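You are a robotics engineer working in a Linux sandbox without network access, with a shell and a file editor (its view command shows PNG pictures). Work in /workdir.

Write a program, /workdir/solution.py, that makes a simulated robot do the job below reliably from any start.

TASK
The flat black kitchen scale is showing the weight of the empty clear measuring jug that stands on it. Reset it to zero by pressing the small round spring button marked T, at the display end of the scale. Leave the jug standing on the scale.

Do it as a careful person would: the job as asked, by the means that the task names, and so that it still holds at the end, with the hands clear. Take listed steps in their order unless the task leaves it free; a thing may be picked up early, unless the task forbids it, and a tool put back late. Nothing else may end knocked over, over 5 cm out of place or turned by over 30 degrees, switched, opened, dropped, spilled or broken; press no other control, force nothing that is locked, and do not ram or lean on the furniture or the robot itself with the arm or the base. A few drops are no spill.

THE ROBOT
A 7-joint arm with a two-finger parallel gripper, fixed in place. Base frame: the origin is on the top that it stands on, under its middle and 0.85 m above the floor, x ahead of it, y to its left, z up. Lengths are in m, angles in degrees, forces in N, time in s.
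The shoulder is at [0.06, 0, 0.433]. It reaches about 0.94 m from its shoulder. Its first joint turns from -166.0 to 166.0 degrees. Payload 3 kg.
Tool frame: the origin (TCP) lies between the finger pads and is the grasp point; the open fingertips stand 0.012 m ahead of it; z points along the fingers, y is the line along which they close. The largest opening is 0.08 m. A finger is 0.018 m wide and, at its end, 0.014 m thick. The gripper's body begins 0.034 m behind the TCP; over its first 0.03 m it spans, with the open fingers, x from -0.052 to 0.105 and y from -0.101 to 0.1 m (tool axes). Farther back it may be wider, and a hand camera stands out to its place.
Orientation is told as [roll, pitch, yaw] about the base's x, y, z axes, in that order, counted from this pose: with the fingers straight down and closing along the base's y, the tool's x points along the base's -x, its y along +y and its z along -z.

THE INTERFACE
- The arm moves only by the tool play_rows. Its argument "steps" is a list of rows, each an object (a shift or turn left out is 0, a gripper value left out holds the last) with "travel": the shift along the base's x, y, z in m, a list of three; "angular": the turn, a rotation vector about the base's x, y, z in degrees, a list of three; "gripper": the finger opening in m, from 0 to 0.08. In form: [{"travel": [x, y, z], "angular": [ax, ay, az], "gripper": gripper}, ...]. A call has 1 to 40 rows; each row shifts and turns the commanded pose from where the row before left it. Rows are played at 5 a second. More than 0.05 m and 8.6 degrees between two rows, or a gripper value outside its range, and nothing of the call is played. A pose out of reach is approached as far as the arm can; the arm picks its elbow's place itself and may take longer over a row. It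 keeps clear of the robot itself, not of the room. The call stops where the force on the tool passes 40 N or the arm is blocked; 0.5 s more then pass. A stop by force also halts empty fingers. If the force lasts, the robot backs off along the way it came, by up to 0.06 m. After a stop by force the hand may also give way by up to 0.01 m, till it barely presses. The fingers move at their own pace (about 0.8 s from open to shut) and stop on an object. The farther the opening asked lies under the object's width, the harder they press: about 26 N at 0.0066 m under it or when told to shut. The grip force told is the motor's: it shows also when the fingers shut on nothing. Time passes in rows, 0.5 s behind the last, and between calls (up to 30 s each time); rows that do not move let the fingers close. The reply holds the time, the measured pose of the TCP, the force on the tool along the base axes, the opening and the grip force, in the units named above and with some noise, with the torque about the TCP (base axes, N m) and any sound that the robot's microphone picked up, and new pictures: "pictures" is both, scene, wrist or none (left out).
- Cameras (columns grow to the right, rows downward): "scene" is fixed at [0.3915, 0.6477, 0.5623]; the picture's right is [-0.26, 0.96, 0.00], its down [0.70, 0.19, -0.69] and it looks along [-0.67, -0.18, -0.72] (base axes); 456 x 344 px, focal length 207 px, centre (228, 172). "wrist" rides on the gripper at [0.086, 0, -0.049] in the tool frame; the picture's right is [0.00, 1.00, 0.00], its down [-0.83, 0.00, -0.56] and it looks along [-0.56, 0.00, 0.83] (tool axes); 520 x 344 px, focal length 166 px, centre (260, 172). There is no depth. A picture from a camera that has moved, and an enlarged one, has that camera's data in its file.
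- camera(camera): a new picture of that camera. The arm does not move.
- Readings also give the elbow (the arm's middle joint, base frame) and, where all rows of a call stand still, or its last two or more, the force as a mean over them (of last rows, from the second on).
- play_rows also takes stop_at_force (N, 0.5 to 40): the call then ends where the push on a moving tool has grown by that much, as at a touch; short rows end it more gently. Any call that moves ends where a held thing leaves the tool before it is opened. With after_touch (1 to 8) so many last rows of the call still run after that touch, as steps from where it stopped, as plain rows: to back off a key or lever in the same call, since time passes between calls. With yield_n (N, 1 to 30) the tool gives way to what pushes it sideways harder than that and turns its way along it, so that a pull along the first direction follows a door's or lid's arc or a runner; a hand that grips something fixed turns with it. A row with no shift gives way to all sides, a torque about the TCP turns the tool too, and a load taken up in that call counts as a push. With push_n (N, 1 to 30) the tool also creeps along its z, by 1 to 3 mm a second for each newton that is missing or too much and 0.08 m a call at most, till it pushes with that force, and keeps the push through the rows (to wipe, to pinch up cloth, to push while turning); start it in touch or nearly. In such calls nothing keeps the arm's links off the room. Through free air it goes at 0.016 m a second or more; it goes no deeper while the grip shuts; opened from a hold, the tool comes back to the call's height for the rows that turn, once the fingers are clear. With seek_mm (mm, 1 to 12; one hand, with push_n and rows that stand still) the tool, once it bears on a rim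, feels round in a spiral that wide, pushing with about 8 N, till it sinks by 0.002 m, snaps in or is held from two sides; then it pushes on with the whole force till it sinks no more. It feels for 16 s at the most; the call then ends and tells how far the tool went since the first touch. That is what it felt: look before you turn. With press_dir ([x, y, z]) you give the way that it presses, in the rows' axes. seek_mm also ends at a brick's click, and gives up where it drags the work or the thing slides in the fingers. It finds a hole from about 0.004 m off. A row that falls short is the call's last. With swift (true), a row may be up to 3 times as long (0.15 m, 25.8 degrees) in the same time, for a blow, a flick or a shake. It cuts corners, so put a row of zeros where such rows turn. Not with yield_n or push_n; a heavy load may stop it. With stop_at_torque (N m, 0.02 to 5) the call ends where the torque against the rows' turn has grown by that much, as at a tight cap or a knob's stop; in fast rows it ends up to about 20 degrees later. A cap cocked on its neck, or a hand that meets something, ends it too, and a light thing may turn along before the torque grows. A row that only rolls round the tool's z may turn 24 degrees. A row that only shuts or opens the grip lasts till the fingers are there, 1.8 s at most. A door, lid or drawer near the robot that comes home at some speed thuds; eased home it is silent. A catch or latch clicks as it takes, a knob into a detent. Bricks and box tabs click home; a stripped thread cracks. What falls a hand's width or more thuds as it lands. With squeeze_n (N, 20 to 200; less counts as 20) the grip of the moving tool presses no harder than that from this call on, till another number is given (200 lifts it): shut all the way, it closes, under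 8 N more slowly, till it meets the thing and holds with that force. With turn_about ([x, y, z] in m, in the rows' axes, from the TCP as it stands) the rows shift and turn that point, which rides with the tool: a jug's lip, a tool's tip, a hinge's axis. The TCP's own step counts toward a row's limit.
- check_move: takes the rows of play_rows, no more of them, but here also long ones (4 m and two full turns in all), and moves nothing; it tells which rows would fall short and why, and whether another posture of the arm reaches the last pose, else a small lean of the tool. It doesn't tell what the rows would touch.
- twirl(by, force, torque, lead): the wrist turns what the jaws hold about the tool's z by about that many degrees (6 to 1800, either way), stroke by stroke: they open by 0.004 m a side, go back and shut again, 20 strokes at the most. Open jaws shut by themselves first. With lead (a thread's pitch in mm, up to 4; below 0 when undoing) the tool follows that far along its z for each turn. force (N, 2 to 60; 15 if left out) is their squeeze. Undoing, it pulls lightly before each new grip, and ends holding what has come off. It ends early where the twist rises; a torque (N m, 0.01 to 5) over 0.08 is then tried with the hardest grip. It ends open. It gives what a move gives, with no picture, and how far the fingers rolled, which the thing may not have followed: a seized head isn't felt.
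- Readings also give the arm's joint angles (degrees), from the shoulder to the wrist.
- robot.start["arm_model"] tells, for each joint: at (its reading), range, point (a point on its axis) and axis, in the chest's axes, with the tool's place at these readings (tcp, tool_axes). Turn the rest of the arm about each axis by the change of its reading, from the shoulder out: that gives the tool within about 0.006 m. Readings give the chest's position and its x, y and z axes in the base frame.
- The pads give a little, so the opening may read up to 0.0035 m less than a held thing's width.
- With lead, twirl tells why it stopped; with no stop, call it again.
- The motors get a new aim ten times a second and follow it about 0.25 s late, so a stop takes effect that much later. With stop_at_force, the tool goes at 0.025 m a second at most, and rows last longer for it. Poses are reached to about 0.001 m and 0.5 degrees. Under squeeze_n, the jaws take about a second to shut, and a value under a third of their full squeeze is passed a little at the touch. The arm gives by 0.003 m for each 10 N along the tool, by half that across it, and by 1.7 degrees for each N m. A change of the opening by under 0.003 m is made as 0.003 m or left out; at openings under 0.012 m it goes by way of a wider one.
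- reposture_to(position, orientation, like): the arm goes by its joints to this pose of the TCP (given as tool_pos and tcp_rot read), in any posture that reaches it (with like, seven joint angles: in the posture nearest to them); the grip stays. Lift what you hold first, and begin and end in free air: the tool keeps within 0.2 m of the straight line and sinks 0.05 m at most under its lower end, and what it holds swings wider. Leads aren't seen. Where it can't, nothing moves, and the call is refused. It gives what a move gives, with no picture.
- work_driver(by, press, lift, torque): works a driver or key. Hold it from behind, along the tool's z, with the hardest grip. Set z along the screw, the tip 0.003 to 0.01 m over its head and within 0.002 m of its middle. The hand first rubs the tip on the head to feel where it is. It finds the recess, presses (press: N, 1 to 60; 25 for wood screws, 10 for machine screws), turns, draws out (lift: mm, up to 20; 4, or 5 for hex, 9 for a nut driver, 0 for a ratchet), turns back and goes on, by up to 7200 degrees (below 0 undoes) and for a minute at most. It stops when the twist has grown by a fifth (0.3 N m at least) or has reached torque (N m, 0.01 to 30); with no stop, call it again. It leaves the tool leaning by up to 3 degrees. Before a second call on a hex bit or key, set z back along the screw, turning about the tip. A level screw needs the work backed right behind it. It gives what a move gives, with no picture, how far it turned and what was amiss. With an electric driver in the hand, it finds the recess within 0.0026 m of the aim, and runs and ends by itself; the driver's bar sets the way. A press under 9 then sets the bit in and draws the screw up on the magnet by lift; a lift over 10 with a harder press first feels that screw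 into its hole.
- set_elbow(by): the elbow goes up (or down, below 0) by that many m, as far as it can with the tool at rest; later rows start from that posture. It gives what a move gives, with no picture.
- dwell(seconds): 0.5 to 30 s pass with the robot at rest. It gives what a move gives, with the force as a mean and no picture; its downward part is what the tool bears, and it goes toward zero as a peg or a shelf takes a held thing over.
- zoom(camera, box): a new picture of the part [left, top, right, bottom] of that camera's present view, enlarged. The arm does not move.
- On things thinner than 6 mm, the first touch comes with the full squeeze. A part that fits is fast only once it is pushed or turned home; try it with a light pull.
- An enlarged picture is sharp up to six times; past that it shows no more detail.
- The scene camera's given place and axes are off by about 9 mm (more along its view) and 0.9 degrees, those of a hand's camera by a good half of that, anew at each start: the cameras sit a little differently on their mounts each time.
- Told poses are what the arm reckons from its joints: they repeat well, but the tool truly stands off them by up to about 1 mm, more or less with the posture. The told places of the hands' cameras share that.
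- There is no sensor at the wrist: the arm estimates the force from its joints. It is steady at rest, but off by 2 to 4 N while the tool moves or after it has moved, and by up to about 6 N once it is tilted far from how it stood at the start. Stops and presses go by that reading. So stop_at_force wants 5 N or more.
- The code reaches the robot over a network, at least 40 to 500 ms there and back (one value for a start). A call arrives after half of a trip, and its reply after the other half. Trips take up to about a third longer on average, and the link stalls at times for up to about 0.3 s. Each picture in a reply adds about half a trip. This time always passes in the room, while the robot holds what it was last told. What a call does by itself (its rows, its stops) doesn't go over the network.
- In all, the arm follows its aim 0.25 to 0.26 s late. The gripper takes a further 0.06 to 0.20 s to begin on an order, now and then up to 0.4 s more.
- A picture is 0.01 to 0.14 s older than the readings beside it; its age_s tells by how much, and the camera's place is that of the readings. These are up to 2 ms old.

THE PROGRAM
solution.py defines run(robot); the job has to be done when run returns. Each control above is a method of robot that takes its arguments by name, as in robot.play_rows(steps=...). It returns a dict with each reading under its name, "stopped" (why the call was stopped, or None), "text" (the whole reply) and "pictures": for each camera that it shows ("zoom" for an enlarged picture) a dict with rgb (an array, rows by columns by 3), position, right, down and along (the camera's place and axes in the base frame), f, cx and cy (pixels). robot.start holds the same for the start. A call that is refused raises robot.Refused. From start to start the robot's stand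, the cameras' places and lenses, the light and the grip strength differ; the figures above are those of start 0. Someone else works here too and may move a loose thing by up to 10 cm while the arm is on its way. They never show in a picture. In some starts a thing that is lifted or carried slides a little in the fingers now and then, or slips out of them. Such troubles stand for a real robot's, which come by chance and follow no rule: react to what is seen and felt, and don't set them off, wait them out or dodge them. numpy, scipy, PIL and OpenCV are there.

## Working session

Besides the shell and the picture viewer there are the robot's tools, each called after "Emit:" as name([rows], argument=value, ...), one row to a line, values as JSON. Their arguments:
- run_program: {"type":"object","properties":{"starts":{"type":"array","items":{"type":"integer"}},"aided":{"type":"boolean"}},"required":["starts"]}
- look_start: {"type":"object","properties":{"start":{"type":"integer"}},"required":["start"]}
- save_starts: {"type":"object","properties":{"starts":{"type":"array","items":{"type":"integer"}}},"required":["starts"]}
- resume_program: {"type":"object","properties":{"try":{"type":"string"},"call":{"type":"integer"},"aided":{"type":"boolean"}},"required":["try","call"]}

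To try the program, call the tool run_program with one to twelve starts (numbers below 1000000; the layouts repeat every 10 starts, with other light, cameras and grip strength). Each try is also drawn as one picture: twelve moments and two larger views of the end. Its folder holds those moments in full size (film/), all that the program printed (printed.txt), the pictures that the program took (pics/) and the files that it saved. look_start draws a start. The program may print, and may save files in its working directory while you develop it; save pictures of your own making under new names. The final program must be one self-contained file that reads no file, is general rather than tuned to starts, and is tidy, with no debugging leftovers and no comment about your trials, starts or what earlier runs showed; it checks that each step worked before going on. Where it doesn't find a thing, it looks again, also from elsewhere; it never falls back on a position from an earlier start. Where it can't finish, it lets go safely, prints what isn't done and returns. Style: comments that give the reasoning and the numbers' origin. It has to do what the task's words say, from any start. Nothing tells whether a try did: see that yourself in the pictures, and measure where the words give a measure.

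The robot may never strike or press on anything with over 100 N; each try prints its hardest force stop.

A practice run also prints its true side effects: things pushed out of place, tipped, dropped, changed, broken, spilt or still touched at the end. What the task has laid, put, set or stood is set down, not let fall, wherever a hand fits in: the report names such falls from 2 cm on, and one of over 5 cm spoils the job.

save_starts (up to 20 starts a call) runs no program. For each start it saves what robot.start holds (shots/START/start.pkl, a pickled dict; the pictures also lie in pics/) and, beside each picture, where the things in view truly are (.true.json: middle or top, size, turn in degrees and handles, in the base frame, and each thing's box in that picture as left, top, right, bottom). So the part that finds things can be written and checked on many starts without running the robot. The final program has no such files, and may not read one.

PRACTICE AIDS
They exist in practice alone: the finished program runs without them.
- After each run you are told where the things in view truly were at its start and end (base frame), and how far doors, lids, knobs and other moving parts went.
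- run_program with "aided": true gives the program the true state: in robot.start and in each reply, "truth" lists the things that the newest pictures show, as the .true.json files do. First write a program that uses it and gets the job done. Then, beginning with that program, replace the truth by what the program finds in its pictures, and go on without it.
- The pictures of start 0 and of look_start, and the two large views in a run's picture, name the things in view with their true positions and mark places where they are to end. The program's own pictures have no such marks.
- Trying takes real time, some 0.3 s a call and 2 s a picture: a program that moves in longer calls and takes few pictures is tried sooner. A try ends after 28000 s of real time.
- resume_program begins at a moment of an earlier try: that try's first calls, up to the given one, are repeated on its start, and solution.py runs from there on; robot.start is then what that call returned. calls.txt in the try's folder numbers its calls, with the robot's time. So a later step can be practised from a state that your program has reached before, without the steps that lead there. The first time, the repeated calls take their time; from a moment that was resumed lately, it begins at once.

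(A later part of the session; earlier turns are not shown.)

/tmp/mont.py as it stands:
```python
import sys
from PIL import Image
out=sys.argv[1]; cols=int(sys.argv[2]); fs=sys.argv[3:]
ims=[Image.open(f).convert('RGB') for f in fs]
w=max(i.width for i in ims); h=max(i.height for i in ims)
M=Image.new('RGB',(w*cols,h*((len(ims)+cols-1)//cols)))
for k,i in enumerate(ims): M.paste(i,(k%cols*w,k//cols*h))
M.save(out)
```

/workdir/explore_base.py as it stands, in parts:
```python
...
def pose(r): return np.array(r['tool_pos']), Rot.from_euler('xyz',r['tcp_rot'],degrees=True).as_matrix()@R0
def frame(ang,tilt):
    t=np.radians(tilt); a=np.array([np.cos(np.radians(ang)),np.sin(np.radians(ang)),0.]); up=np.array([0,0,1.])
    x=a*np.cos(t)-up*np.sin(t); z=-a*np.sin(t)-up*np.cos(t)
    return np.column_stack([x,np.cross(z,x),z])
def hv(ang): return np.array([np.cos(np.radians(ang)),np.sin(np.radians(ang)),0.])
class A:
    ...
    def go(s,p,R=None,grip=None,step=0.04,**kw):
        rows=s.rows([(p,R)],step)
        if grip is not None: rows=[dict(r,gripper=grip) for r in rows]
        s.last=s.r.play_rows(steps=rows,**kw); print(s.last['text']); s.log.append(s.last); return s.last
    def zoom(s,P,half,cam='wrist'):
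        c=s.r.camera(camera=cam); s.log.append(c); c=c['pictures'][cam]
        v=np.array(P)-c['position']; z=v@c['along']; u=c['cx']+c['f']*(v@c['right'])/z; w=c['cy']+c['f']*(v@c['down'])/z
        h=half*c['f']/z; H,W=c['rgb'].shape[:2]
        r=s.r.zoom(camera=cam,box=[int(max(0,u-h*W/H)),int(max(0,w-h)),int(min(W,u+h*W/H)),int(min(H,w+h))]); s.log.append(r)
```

View /tmp/a.png

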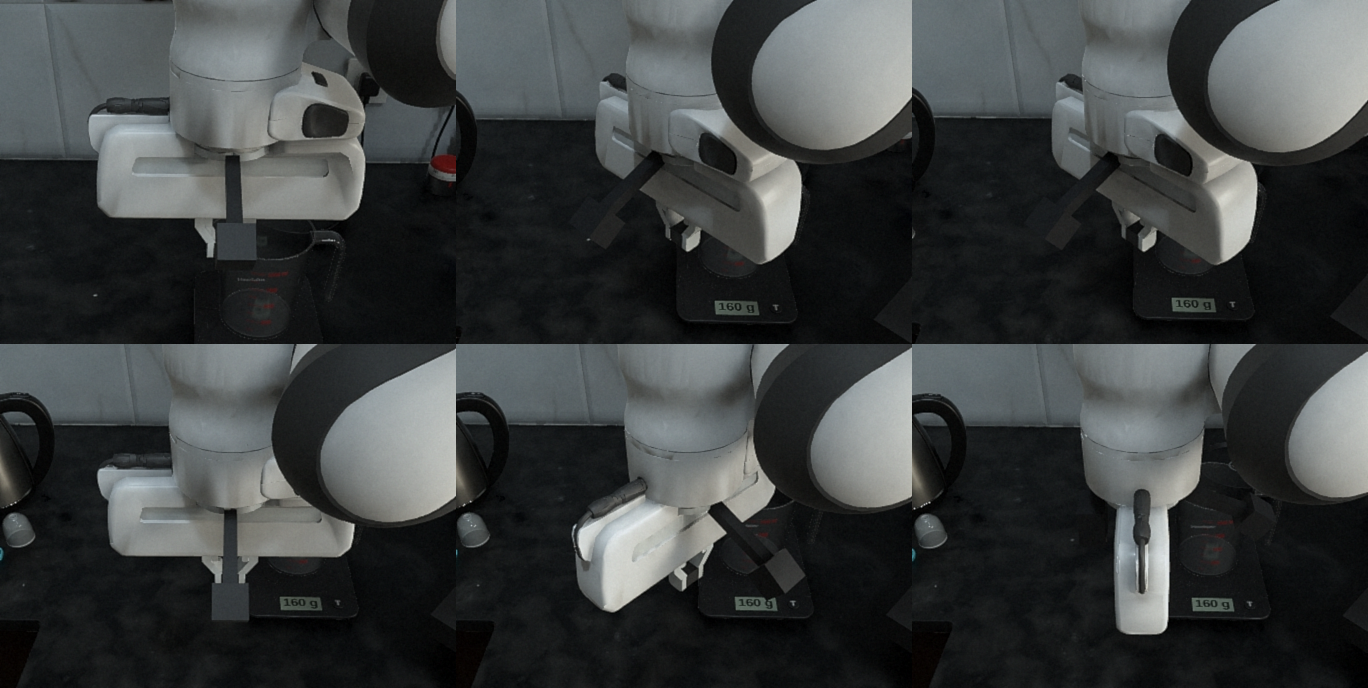

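```bash
cd /workdir; cat explore_base.py > solution.py; cat >> solution.py <<'E'
def run(robot):
    a=A(robot)
    T={t['name']:t for t in robot.start['truth']}
    B=np.array(T['kitchen scale tare button']['handles'][0]); D=B+hv(45)*0.04
    a.go(B+hv(110)*0.12+[0,0,0.24],frame(140,0),grip=0.0); a.zoom(D,0.07)
    a.go(B+hv(135)*0.03+[0,0,0.15],frame(145,10)); a.zoom(D,0.07)
    R=frame(145,12)
    tip=R@np.array([0.006,0,0.012])
    a.go(B-tip+hv(135)*0.02+[0,0,0.07],R); a.zoom(D,0.07)
    a.go(B-tip+[0,0,0.02],R,pictures='both'); a.zoom(B,0.03)
    a.zoom(B+[0,0,0.08],0.13,'scene')
    z=0.004
    a.go(B-tip+[0,0,z],R,stop_at_force=8)
    for i in range(11):
        r=robot.play_rows(steps=[{'travel':[0,0,-0.001]},{},{},{}],pictures='wrist'); a.last=r; a.log.append(r)
        print('STEP',i,r['tool_pos'],r['wrist_force'],r.get('mean force'),[l for l in r['text'].split('\n') if 'sound' in l or 'hear' in l])
        if abs(r['wrist_force'][2])>12: break
    a.zoom(B,0.03,'scene')
    a.go(B-tip+[0,0,0.02],R,pictures='wrist')
    a.go(B-tip+hv(135)*0.02+[0,0,0.07],R); a.zoom(D,0.07)
    a.go(B+hv(110)*0.1+[0,0,0.2],R); a.zoom(D,0.07)
    pickle.dump(a.log,open('log.pkl','wb'))
E
```

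```text
(no output)
```

Emit:
run_program(starts=[1], aided=true)

```text
start 1: the program ran to its end; ended at 45 s after 34 calls; force stops 0; side effects: none; picture: runs/004_start1/film.png
truly, at the start (base frame, m): kitchen scale tare button middle [0.268, 0.22, 0.019], slid to -0.0 (shut 0.0, open 0.002); measuring jug middle [0.37, 0.175, 0.091], turned -135.0 degrees; kitchen scale middle [0.368, 0.198, 0.009], turned -135.0 degrees; top drawer middle [0.422, 0.282, -0.144], slid to 0.0 (shut 0.0, open 0.38)
truly, at the end (base frame, m): kitchen scale tare button middle [0.268, 0.22, 0.019], slid to -0.0 (shut 0.0, open 0.002); measuring jug middle [0.37, 0.175, 0.091], turned -135.0 degrees; kitchen scale middle [0.368, 0.198, 0.009], turned -135.0 degrees; top drawer middle [0.422, 0.282, -0.144], slid to 0.0 (shut 0.0, open 0.38)
truly, parts that move: kitchen scale tare button slides from 0 (shut) to 2 (open) mm: -0 at the start, -0 to 2 on the way, -0 at the end; top drawer slides from 0 (shut) to 380 (open) mm: 0 at the start, 0 to 0 on the way, 0 at the end; middle drawer slides from 0 (shut) to 380 (open) mm: 0 at the start, 0 to 0 on the way, 0 at the end
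est axes: [[1.0, 0.0, 0.0], [0.0, 1.0, 0.0], [0.0, 0.0, 1.0]]
time: 16.9
tool_pos: [0.2702, 0.2179, 0.0381]
tcp_rot: [0.3, -12.0, -35.1]
wrist_force: [0.5, 1.1, 0.6]
wrist_torque: [-0.28, 0.1, 0.11]
grip_width: 0.0
finger_force: 17.1
joint angles: [-69.2, -50.1, 148.3, 146.9, 112.5, 14.7, 8.8]
elbow: [-0.0011, 0.284, 0.582]
joints allow a turn about the tool's z of: [140.0, -90.0]
chest position: [-0.0001, 0.0001, 0.4333]
chest axes: [[1.0, 0.0, 0.0], [0.0, 1.0, 0.0], [0.0, 0.0, 1.0]]
STEP 0 [0.27, 0.218, 0.0372] [0.5, 0.9, 0.9] [0.49, 0.9, 0.91] []
STEP 1 [0.2698, 0.218, 0.0362] [0.4, 1.1, 0.7] [0.4, 1.1, 0.74] []
STEP 2 [0.2701, 0.218, 0.0352] [0.6, 0.4, 0.5] [0.63, 0.37, 0.43] []
STEP 3 [0.2703, 0.218, 0.0345] [1.0, 0.2, 0.9] [0.83, 0.3, 0.83] []
STEP 4 [0.2701, 0.218, 0.0338] [0.8, 0.0, 1.3] [0.79, 0.07, 1.26] ['heard: click']
STEP 5 [0.2701, 0.2179, 0.033] [0.8, -0.4, 2.1] [0.68, -0.43, 2.11] []
STEP 6 [0.2701, 0.2179, 0.0325] [0.0, -0.7, 5.2] [0.12, -0.63, 5.25] []
STEP 7 [0.2701, 0.2179, 0.0325] [0.0, -0.7, 6.5] [-0.03, -0.62, 6.55] []
STEP 8 [0.2701, 0.2179, 0.0323] [-0.4, -0.6, 9.4] [-0.41, -0.64, 9.46] []
STEP 9 [0.2701, 0.2179, 0.0322] [-0.7, -0.6, 12.5] [-0.79, -0.66, 12.49] []
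time: 38.7
tool_pos: [0.2708, 0.2179, 0.0495]
tcp_rot: [-0.3, -11.8, -34.9]
wrist_force: [0.8, -1.8, 0.4]
wrist_torque: [0.05, 0.0, -0.01]
grip_width: 0.0
finger_force: 17.4
joint angles: [-65.7, -49.1, 145.1, 149.1, 107.9, 16.7, 13.5]
elbow: [-0.013, 0.277, 0.5891]
joints allow a turn about the tool's z of: [130.0, -80.0]
chest position: [-0.0001, 0.0001, 0.4333]
chest axes: [[1.0, 0.0, 0.0], [0.0, 1.0, 0.0], [0.0, 0.0, 1.0]]
time: 40.2
tool_pos: [0.2569, 0.2332, 0.1048]
tcp_rot: [0.2, -12.3, -35.1]
wrist_force: [1.9, 1.1, -1.4]
wrist_torque: [-0.33, 0.24, -0.05]
grip_width: 0.0
finger_force: 17.7
joint angles: [-57.9, -36.4, 138.8, 157.2, 88.7, 12.4, 31.4]
elbow: [-0.0198, 0.23, 0.651]
joints allow a turn about the tool's z of: [80.0, -360.0]
chest position: [-0.0001, 0.0001, 0.4333]
chest axes: [[1.0, 0.0, 0.0], [0.0, 1.0, 0.0], [0.0, 0.0, 1.0]]
time: 43.6
tool_pos: [0.2331, 0.3137, 0.221]
tcp_rot: [-0.1, -11.9, -34.9]
wrist_force: [1.0, -0.7, -1.6]
wrist_torque: [-0.05, 0.29, 0.0]
grip_width: 0.0
finger_force: 17.4
joint angles: [-11.4, -26.0, 87.4, 161.0, 32.2, 28.5, 80.1]
elbow: [-0.0561, 0.1071, 0.7191]
joints allow a turn about the tool's z of: [0.0, -320.0]
chest position: [-0.0001, 0.0001, 0.4333]
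chest axes: [[1.0, 0.0, 0.0], [0.0, 1.0, 0.0], [0.0, 0.0, 1.0]]
```

```bash
cd /workdir/runs/004_start1; grep -E "tool_pos|joint angles|elbow|out of" printed.txt | head -24; cd pics; ls *.png; python3 /tmp/mont.py /tmp/a.png 3 *zoom.png  $(ls *wrist.png | tail -9 | head -7)
```

```text
tool_pos: [0.2277, 0.3326, 0.2616]
joint angles: [60.9, -11.2, 2.5, 161.0, 1.2, 30.0, 102.6]
elbow: [0.0659, 0.019, 0.759]
tool_pos: [0.247, 0.2416, 0.1703]
joint angles: [-33.6, -18.6, 107.2, 169.1, 43.0, 11.8, 65.9]
elbow: [-0.0002, 0.134, 0.7249]
tool_pos: [0.2562, 0.2322, 0.1046]
joint angles: [-77.6, -28.8, 154.8, 158.5, 78.0, 1.1, 36.5]
elbow: [0.048, 0.2201, 0.674]
tool_pos: [0.2713, 0.218, 0.0534]
joint angles: [-72.8, -45.2, 150.0, 148.5, 108.4, 11.0, 9.6]
elbow: [0.0179, 0.275, 0.6052]
tool_pos: [0.2702, 0.2179, 0.0381]
joint angles: [-69.2, -50.1, 148.3, 146.9, 112.5, 14.7, 8.8]
elbow: [-0.0011, 0.284, 0.582]
tool_pos: [0.2708, 0.2179, 0.0495]
joint angles: [-65.7, -49.1, 145.1, 149.1, 107.9, 16.7, 13.5]
elbow: [-0.013, 0.277, 0.5891]
tool_pos: [0.2569, 0.2332, 0.1048]
joint angles: [-57.9, -36.4, 138.8, 157.2, 88.7, 12.4, 31.4]
elbow: [-0.0198, 0.23, 0.651]
tool_pos: [0.2331, 0.3137, 0.221]
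joint angles: [-11.4, -26.0, 87.4, 161.0, 32.2, 28.5, 80.1]
elbow: [-0.0561, 0.1071, 0.7191]
000_scene.png
000_wrist.png
002_wrist.png
003_zoom.png
006_wrist.png
007_zoom.png
009_wrist.png
010_zoom.png
011_scene.png
011_wrist.png
012_wrist.png
013_zoom.png
014_scene.png
015_zoom.png
017_wrist.png
018_wrist.png
020_wrist.png
021_wrist.png
022_wrist.png
024_wrist.png
025_wrist.png
026_wrist.png
028_wrist.png
029_wrist.png
030_scene.png
031_zoom.png
032_wrist.png
034_wrist.png
035_zoom.png
038_wrist.png
039_zoom.png
```

View /tmp/a.png

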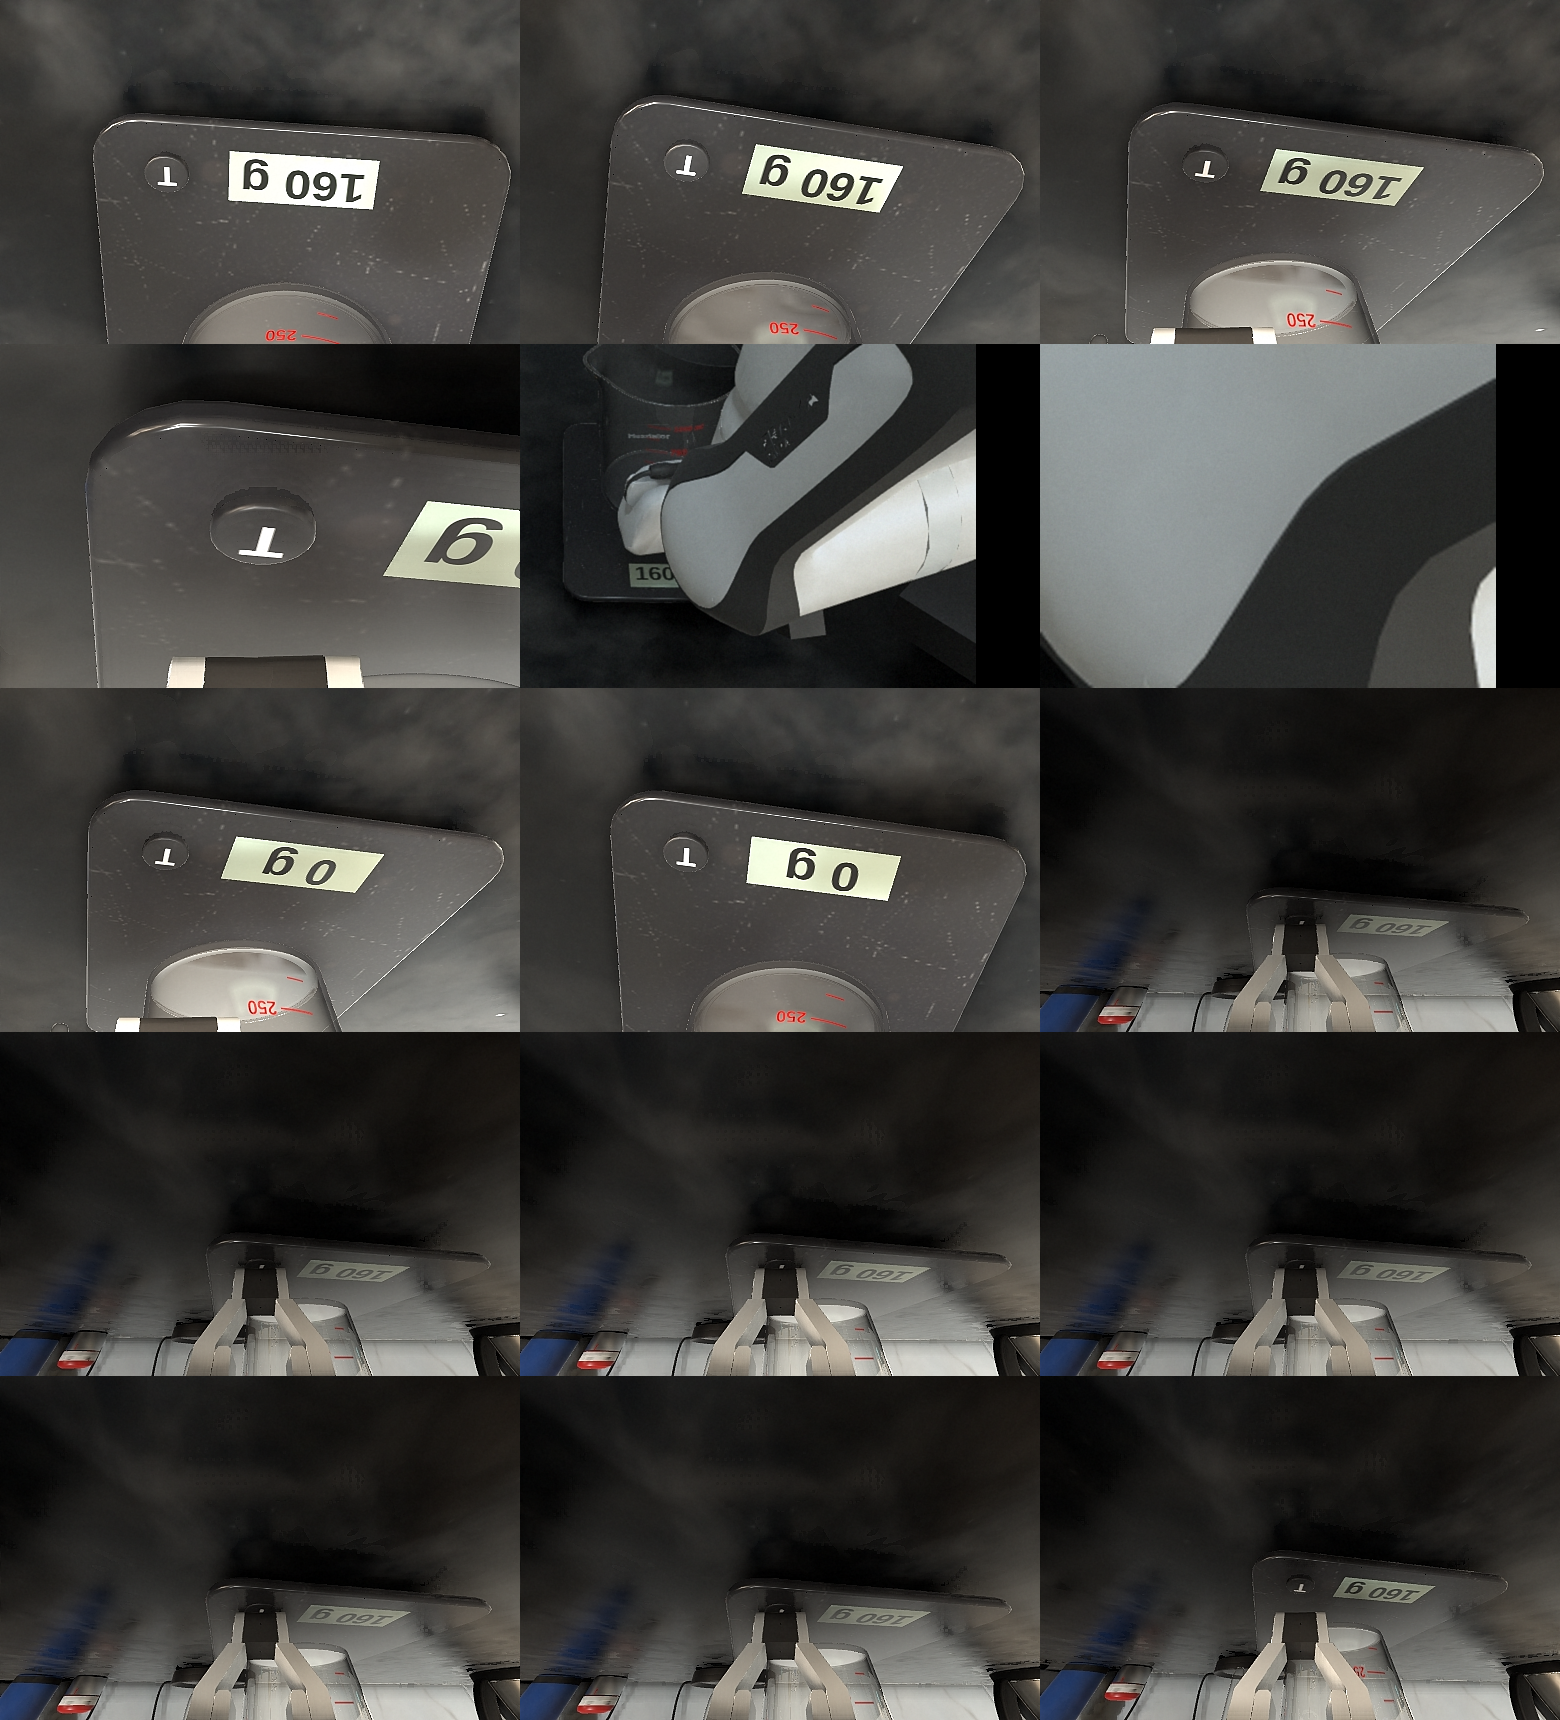

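View /workdir/runs/004_start1/film.png

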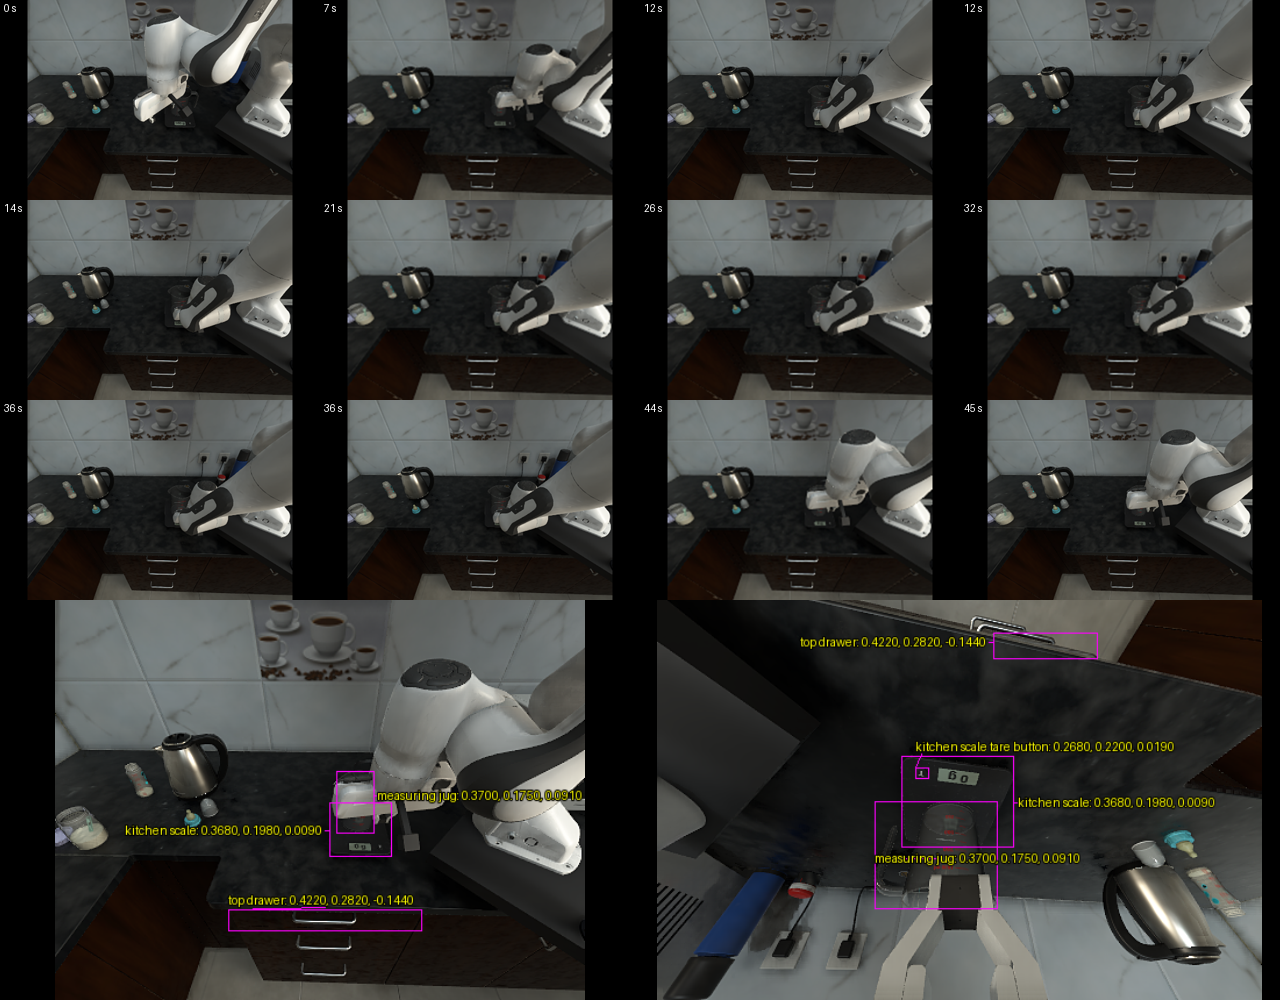

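```bash
cd /workdir; cat > /tmp/geo.py <<'E'
import pickle, numpy as np, cv2
from PIL import Image
def proj(c,P):
    v=P-c['position']; z=v@c['along']
    return np.stack([c['cx']+c['f']*(v@c['right'])/z,c['cy']+c['f']*(v@c['down'])/z],-1),z
def rect(c,o,ex,ey,w,h,res):
    i,j=np.meshgrid(np.arange(w),np.arange(h))
    P=o+(i[...,None]-w/2+.5)*res*ex+(j[...,None]-h/2+.5)*res*ey
    uv,z=proj(c,P); uv[z<=0]=-9
    return cv2.remap(c['rgb'],(uv[...,0]-.5).astype('f4'),(uv[...,1]-.5).astype('f4'),cv2.INTER_LINEAR)
if __name__=='__main__':
    ims=[]
    for s in (3,6,10,12):
        c=pickle.load(open(f'shots/{s}/start.pkl','rb'))['pictures']['scene']
        im=rect(c,np.array([0,0,0.1]),np.array([1,0,0]),np.array([0,-1,0]),400,400,0.002)
        im=(255*(im/255.)**0.6).astype('u1')
        for k in range(0,400,50): im[k,::3]=(255,255,0); im[::3,k]=(255,255,0)
        ims.append(im)
    L=pickle.load(open('runs/004_start1/log.pkl','rb'))
    Z=[r['pictures']['zoom'] for r in L if 'zoom' in r['pictures']]
    ex=np.array([-1,-1,0])/2**.5; ey=np.array([-1,1,0])/2**.5
    i2=[]
    for c in (Z[0],Z[1],Z[2],Z[-1]):
        im=rect(c,np.array([.268,.22,.018])-ex*0.04,ex,ey,800,400,0.0002)
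        for k in range(0,800,50): im[::4,k]=(255,0,0)
        for k in range(0,400,50): im[k,::4]=(255,0,0)
        i2.append(im)
    Image.fromarray(np.vstack([np.hstack(ims),np.hstack(i2[:2]),np.hstack(i2[2:])])).save('/tmp/a.png')
E
python3 /tmp/geo.py
```

```text
(no output)
```

View /tmp/a.png

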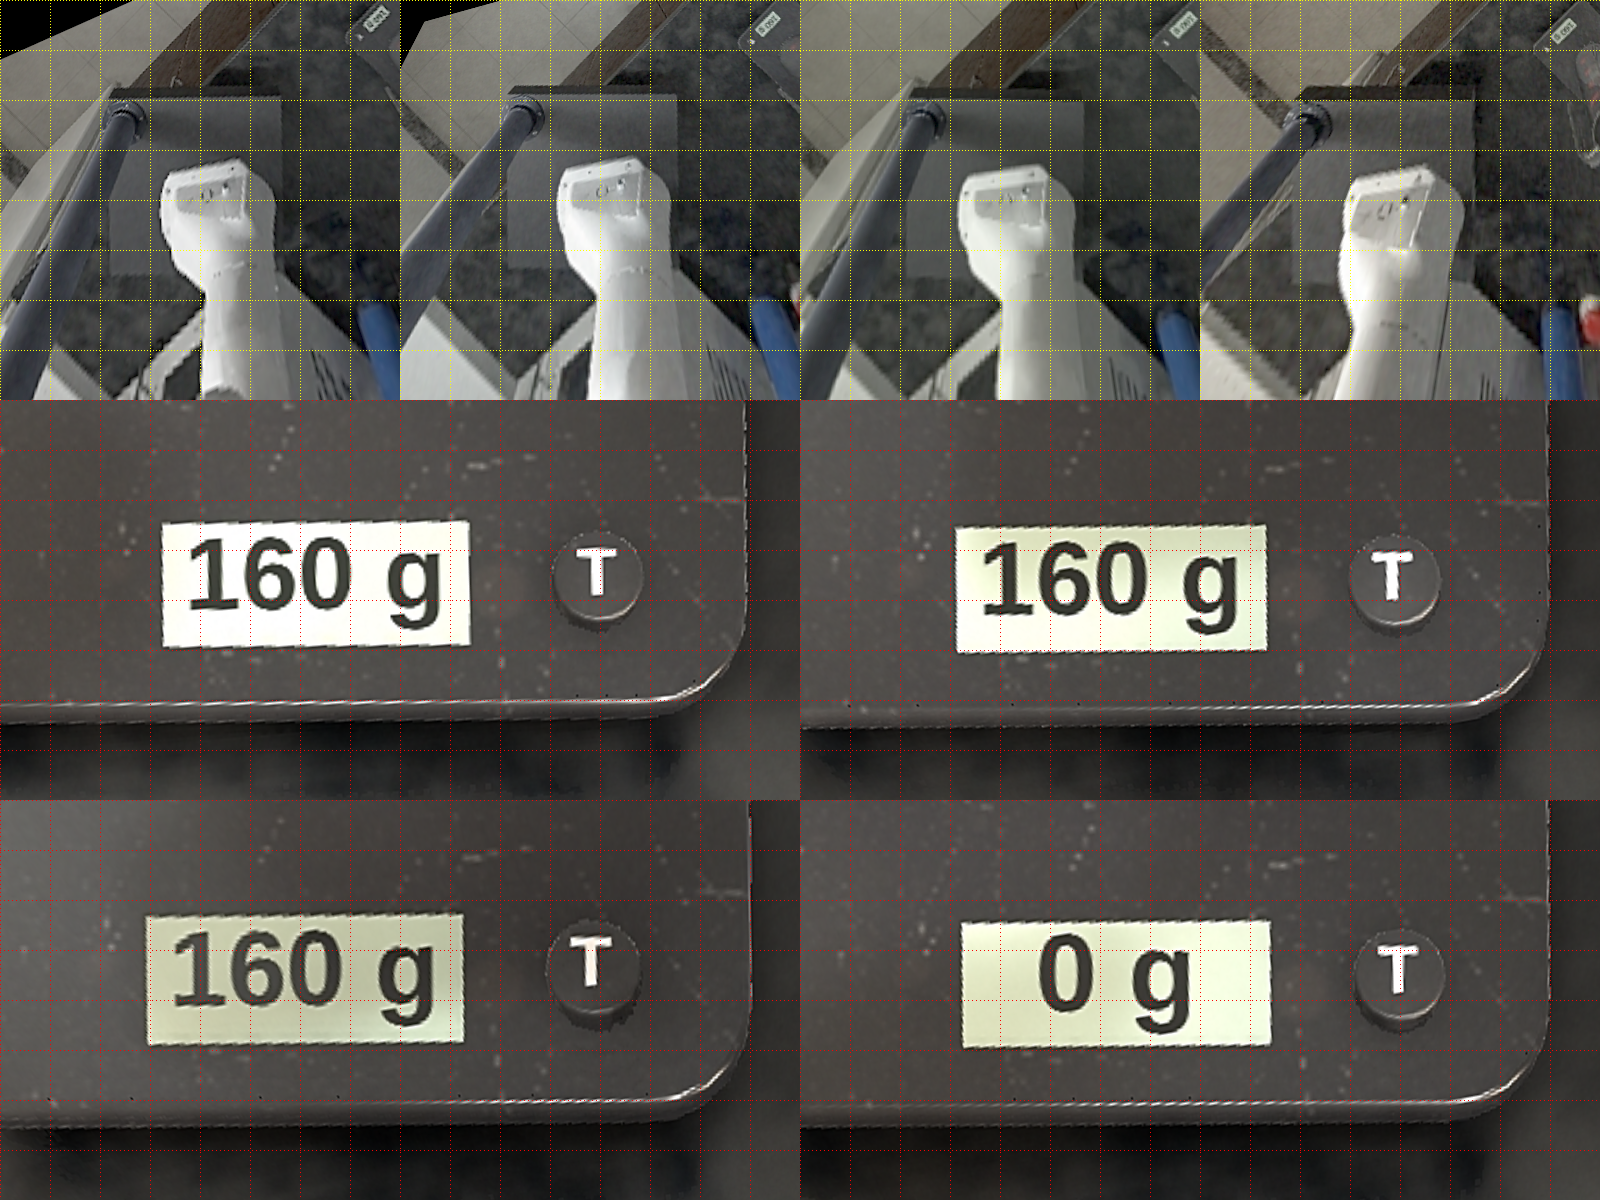

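```bash
cd /workdir; cat > vis.py <<'E'
import cv2
import numpy as np
UP = np.array([0.0, 0.0, 1.0])
SCALE_TOP=0.018; DISPLAY=np.array([0.0612,0.0245]); BUTTON_GAP=0.056
def heading(deg):
    return np.array([np.cos(np.radians(deg)), np.sin(np.radians(deg)), 0.0])
def project(pic, points):
    rel = points - pic["position"]
    depth = np.maximum(rel @ pic["along"], 1e-6)
    return (pic["cx"] + pic["f"] * (rel @ pic["right"]) / depth,
            pic["cy"] + pic["f"] * (rel @ pic["down"]) / depth)
class TopView:
    def __init__(self, pic, centre, right, size, res):
        self.centre, self.right, self.down, self.res = centre, right, np.cross(right, UP), res
        self.shape = np.round(np.array(size) / res).astype(int)
        cols, rows = np.meshgrid(np.arange(self.shape[0]), np.arange(self.shape[1]))
        u, v = project(pic, self.point(cols[..., None], rows[..., None]))
        u, v = (np.clip(a - 0.5, -9, 9999).astype(np.float32) for a in (u, v))
        self.rgb = cv2.remap(pic["rgb"].astype(np.float32), u, v, cv2.INTER_LINEAR)
        self.grey = self.rgb.mean(axis=2)
    def point(self, col, row):
        return self.centre + self.res * ((col - (self.shape[0] - 1) / 2) * self.right
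                                         + (row - (self.shape[1] - 1) / 2) * self.down)
def outlines(view, level):
    for contour in cv2.findContours((view.grey > level).astype(np.uint8), cv2.RETR_LIST, cv2.CHAIN_APPROX_SIMPLE)[0]:
        (col, row), size, angle = cv2.minAreaRect(contour)
        if size[0] < size[1]:
            size, angle = size[::-1], angle + 90
        measured = (np.array(size) + 1) * view.res
        if not (0.75 < measured[0] / DISPLAY[0] < 1.3 and 0.65 < measured[1] / DISPLAY[1] < 1.6): continue
        if cv2.contourArea(cv2.convexHull(contour)) < 0.75 * size[0] * size[1]: continue
        right = np.cos(np.radians(angle)) * view.right + np.sin(np.radians(angle)) * view.down
        yield view.point(col, row), right, measured
def panels(pic, view):
    found = []
    for level in np.geomspace(25, 235, 14):
        for centre, right, size in outlines(view, level):
            patch = TopView(pic, centre, right, DISPLAY + 0.02, 0.001)
            inside = patch.rgb[12:-12, 12:-12].reshape(-1,3)
            rim = np.ones(patch.grey.shape, bool); rim[4:-4, 4:-4] = False
            lit, dark = np.percentile(inside.mean(1), 80), np.percentile(patch.grey[rim], 80)
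            col=inside.mean(0); green=(col[1]-(col[0]+col[2])/2)/col.mean()
            misfit = np.abs(np.log(size / DISPLAY)) @ [2,1]
            score=(lit-dark)/(lit+dark+1)-misfit*0.5+2*np.clip(green,-.1,.1)
            if lit>1.25*dark: found.append((score, centre, right, size,lit,dark,green))
    found.sort(key=lambda f: -f[0])
    out=[]
    for f in found:
        if all(np.linalg.norm(f[1]-o[1])>0.03 for o in out): out.append(f)
    return out
E
cat > /tmp/t1.py <<'E'
import sys; sys.path.insert(0,'/workdir')
from vis import *
import pickle,time,json
BT=[np.array(b) for b in ([.339,.291,.018],[.268,.22,.018],[.3035,.2555,.018])]
for s in range(20):
    d=pickle.load(open(f'/workdir/shots/{s}/start.pkl','rb'))
    D=BT[s%10%3]+heading(45)*0.056
    for c,p in d['pictures'].items():
        t=time.time()
        v=TopView(p,np.array([.3,0,.018]),heading(0),(1.3,1.8),0.002)
        P=panels(p,v)
        print(s,c,len(P),'%.2fs'%(time.time()-t),' | '.join('%s%.2f d%.0f g%.2f %.0fx%.0f'%('*' if np.linalg.norm(f[1]-D)<.04 else '',f[0],1000*np.linalg.norm(f[1]-D),f[6],*(f[3]*1000)) for f in P[:4]))
E
python3 /tmp/t1.py
```

```text
0 scene 2 0.48s *0.78 d18 g0.13 61x26 | 0.04 d117 g0.04 52x24
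0 wrist 2 0.35s *0.79 d4 g0.11 61x26 | 0.27 d577 g0.02 62x22
1 scene 6 0.21s *0.75 d11 g0.11 59x25 | 0.17 d636 g0.03 73x25 | 0.10 d526 g0.03 62x35 | -0.07 d515 g0.21 49x37
1 wrist 3 0.23s *0.80 d4 g0.10 61x25 | 0.02 d435 g0.01 50x16 | -0.09 d240 g0.02 55x32
2 scene 5 0.25s *0.75 d18 g0.09 62x25 | 0.08 d505 g0.01 60x34 | 0.03 d624 g-0.04 51x27 | -0.06 d297 g-0.00 50x35
2 wrist 1 0.22s 0.06 d44 g0.00 72x28
3 scene 4 0.23s *0.75 d14 g0.09 62x27 | 0.03 d598 g0.03 64x34 | 0.00 d537 g0.02 47x24 | -0.25 d446 g0.01 50x35
3 wrist 2 0.18s *0.70 d9 g0.10 61x25 | 0.09 d434 g0.02 70x22
4 scene 3 0.24s *0.76 d14 g0.09 61x25 | -0.13 d113 g0.01 51x32 | -0.14 d500 g0.01 50x37
4 wrist 2 0.37s *0.64 d19 g0.05 60x26 | -0.03 d163 g0.04 72x28
5 scene 3 0.32s *0.72 d7 g0.08 61x26 | 0.08 d517 g0.01 62x34 | -0.12 d278 g0.01 57x36
5 wrist 2 0.21s *0.79 d3 g0.11 61x25 | 0.10 d144 g0.03 58x21
6 scene 2 0.24s *0.81 d8 g0.10 61x25 | 0.21 d637 g-0.03 55x27
6 wrist 5 0.23s *0.44 d26 g0.08 59x32 | 0.29 d785 g0.02 71x23 | 0.27 d444 g0.01 66x20 | 0.04 d573 g0.02 78x26
7 scene 4 0.25s *0.73 d7 g0.12 60x25 | 0.08 d519 g0.03 52x26 | 0.07 d635 g0.03 76x24 | -0.09 d111 g0.04 56x39
7 wrist 4 0.28s *0.75 d5 g0.10 61x26 | 0.01 d543 g0.02 68x18 | -0.07 d107 g0.01 49x24 | -0.09 d312 g-0.01 70x30
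8 scene 6 0.28s *0.73 d14 g0.08 60x25 | 0.36 d587 g-0.04 62x32 | 0.10 d520 g0.00 56x26 | 0.06 d401 g-0.00 59x37
8 wrist 2 0.21s *0.73 d9 g0.10 60x25 | -0.06 d464 g0.02 46x22
9 scene 5 0.31s *0.76 d13 g0.10 61x25 | 0.43 d489 g0.00 62x23 | -0.03 d530 g0.01 48x23 | -0.04 d589 g-0.00 51x24
9 wrist 3 0.28s *0.77 d7 g0.12 60x24 | 0.23 d584 g0.02 61x29 | 0.16 d465 g0.04 71x26
10 scene 3 0.29s *0.74 d36 g0.14 63x26 | 0.13 d665 g-0.00 50x26 | 0.03 d298 g0.06 48x34
10 wrist 2 0.26s -0.07 d227 g0.03 64x38 | -0.14 d465 g0.03 79x29
11 scene 5 0.30s *0.73 d4 g0.08 64x26 | 0.18 d430 g-0.01 61x21 | -0.01 d121 g-0.01 53x26 | -0.03 d563 g0.01 68x19
11 wrist 3 0.27s *0.73 d4 g0.10 64x26 | -0.22 d395 g0.02 77x37 | -0.25 d594 g0.02 78x16
12 scene 3 0.34s *0.78 d11 g0.12 63x25 | -0.01 d661 g0.02 59x32 | -0.08 d246 g0.04 47x25
12 wrist 2 0.18s 0.42 d147 g0.04 66x24 | 0.02 d444 g0.02 58x17
13 scene 6 0.30s *0.74 d11 g0.10 60x25 | 0.37 d486 g0.01 61x27 | 0.08 d645 g-0.04 60x34 | -0.10 d533 g0.02 50x34
13 wrist 4 0.25s *0.46 d2 g0.09 64x30 | 0.23 d653 g-0.00 61x23 | -0.16 d585 g0.01 78x18 | -0.35 d195 g0.00 46x35
14 scene 7 0.36s *0.75 d3 g0.10 60x25 | 0.45 d974 g0.00 56x25 | 0.19 d596 g-0.05 55x25 | -0.09 d643 g0.01 66x18
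14 wrist 4 0.28s *0.73 d5 g0.11 61x23 | 0.17 d548 g0.02 63x22 | 0.04 d321 g0.01 55x17 | -0.01 d236 g0.02 60x33
15 scene 7 0.27s *0.79 d4 g0.10 61x25 | 0.10 d635 g0.03 57x18 | 0.06 d825 g0.03 66x26 | 0.06 d539 g0.03 66x33
15 wrist 3 0.20s *0.76 d6 g0.12 60x25 | 0.19 d613 g0.03 59x27 | 0.08 d359 g0.02 69x28
16 scene 4 0.17s *0.73 d7 g0.07 60x25 | 0.07 d671 g-0.05 54x23 | -0.05 d1058 g-0.02 52x27 | -0.32 d116 g-0.05 52x38
16 wrist 3 0.20s *0.73 d3 g0.08 61x25 | 0.23 d508 g0.20 55x24 | 0.17 d76 g0.01 48x32
17 scene 4 0.29s *0.78 d6 g0.10 61x26 | 0.19 d622 g-0.08 59x26 | 0.08 d513 g0.02 60x38 | -0.07 d224 g0.02 47x36
17 wrist 3 0.21s *0.48 d19 g0.05 62x32 | -0.11 d162 g0.04 74x32 | -0.14 d536 g0.03 77x35
18 scene 3 0.31s *0.76 d16 g0.09 63x25 | 0.11 d660 g-0.04 63x33 | -0.11 d516 g0.01 52x36
18 wrist 2 0.20s *0.73 d9 g0.08 61x26 | 0.21 d460 g-0.01 65x26
19 scene 3 0.23s *0.77 d5 g0.08 63x25 | 0.10 d416 g-0.00 73x24 | 0.10 d587 g0.01 71x30
19 wrist 2 0.27s *0.80 d4 g0.11 61x25 | 0.43 d151 g0.04 57x24
```

```bash
cd /workdir; cat explore_base.py > solution.py; cat >> solution.py <<'E'
SH=np.array([0.06,0,0])
def run(robot):
    a=A(robot)
    T={t['name']:t for t in robot.start['truth']}
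    p,R=pose(a.last); a.go([p[0],p[1],0.34],grip=0.0)
    a.go([0.3,0.36,0.34],frame(160,0),pictures='both')
    T.update({t['name']:t for t in a.last['truth']})
    B=np.array(T['kitchen scale tare button']['handles'][0]); D=B+hv(45)*0.04
    a.zoom(D,0.07,'scene')
    def out(p,r):
        while np.hypot(*(p-SH)[:2])<r: p=p+hv(70)*0.002
        return p
    L=out(B+hv(160)*0.02+[0,0,0.31],0.38)
    a.go(L,frame(160,0)); a.zoom(D,0.07); a.zoom(B+[0.11,-0.035,0.07],0.15)
    R=frame(160,10)
    tip=R@np.array([0.005,0,0.012])
    M=out(B-tip+hv(160)*0.04+[0,0,0.15],0.38)
    a.go(M,frame(160,5))
    N=out(B-tip+hv(160)*0.025+[0,0,0.08],0.35)
    a.go(N,R); a.zoom(D,0.06); a.zoom(pose(a.last)[0]+tip,0.025)
    a.go(B-tip+[0,0,0.012],R,pictures='both')
    r=robot.play_rows(steps=[{'travel':[0,0,-0.001]}]*20+[{'travel':[0,0,0.006]}]*3,stop_at_force=5,after_touch=3); a.last=r; a.log.append(r); print('PRESS',r['text'],r.keys())
    a.go(N,R); a.zoom(D,0.06)
    a.go(M,frame(160,5)); a.go(L,frame(160,0)); a.zoom(D,0.07)
    pickle.dump(a.log,open('log.pkl','wb'))
    print('.'*3000)
E
sed -i "s/print('.'\*3000)/print('\\\\n'.join(['.']*5))/" solution.py; sed -i "s/s.last=s.r.play_rows(steps=rows,\*\*kw); print(s.last\['text'\]);/s.last=s.r.play_rows(steps=rows,**kw); print(s.last['tool_pos'],s.last['elbow'],s.last['stopped']);/; s/print('PRESS',r\['text'\],r.keys())/print('PRESS',r['stopped'],r.get('heard'))/" solution.py
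```

```text
(no output)
```

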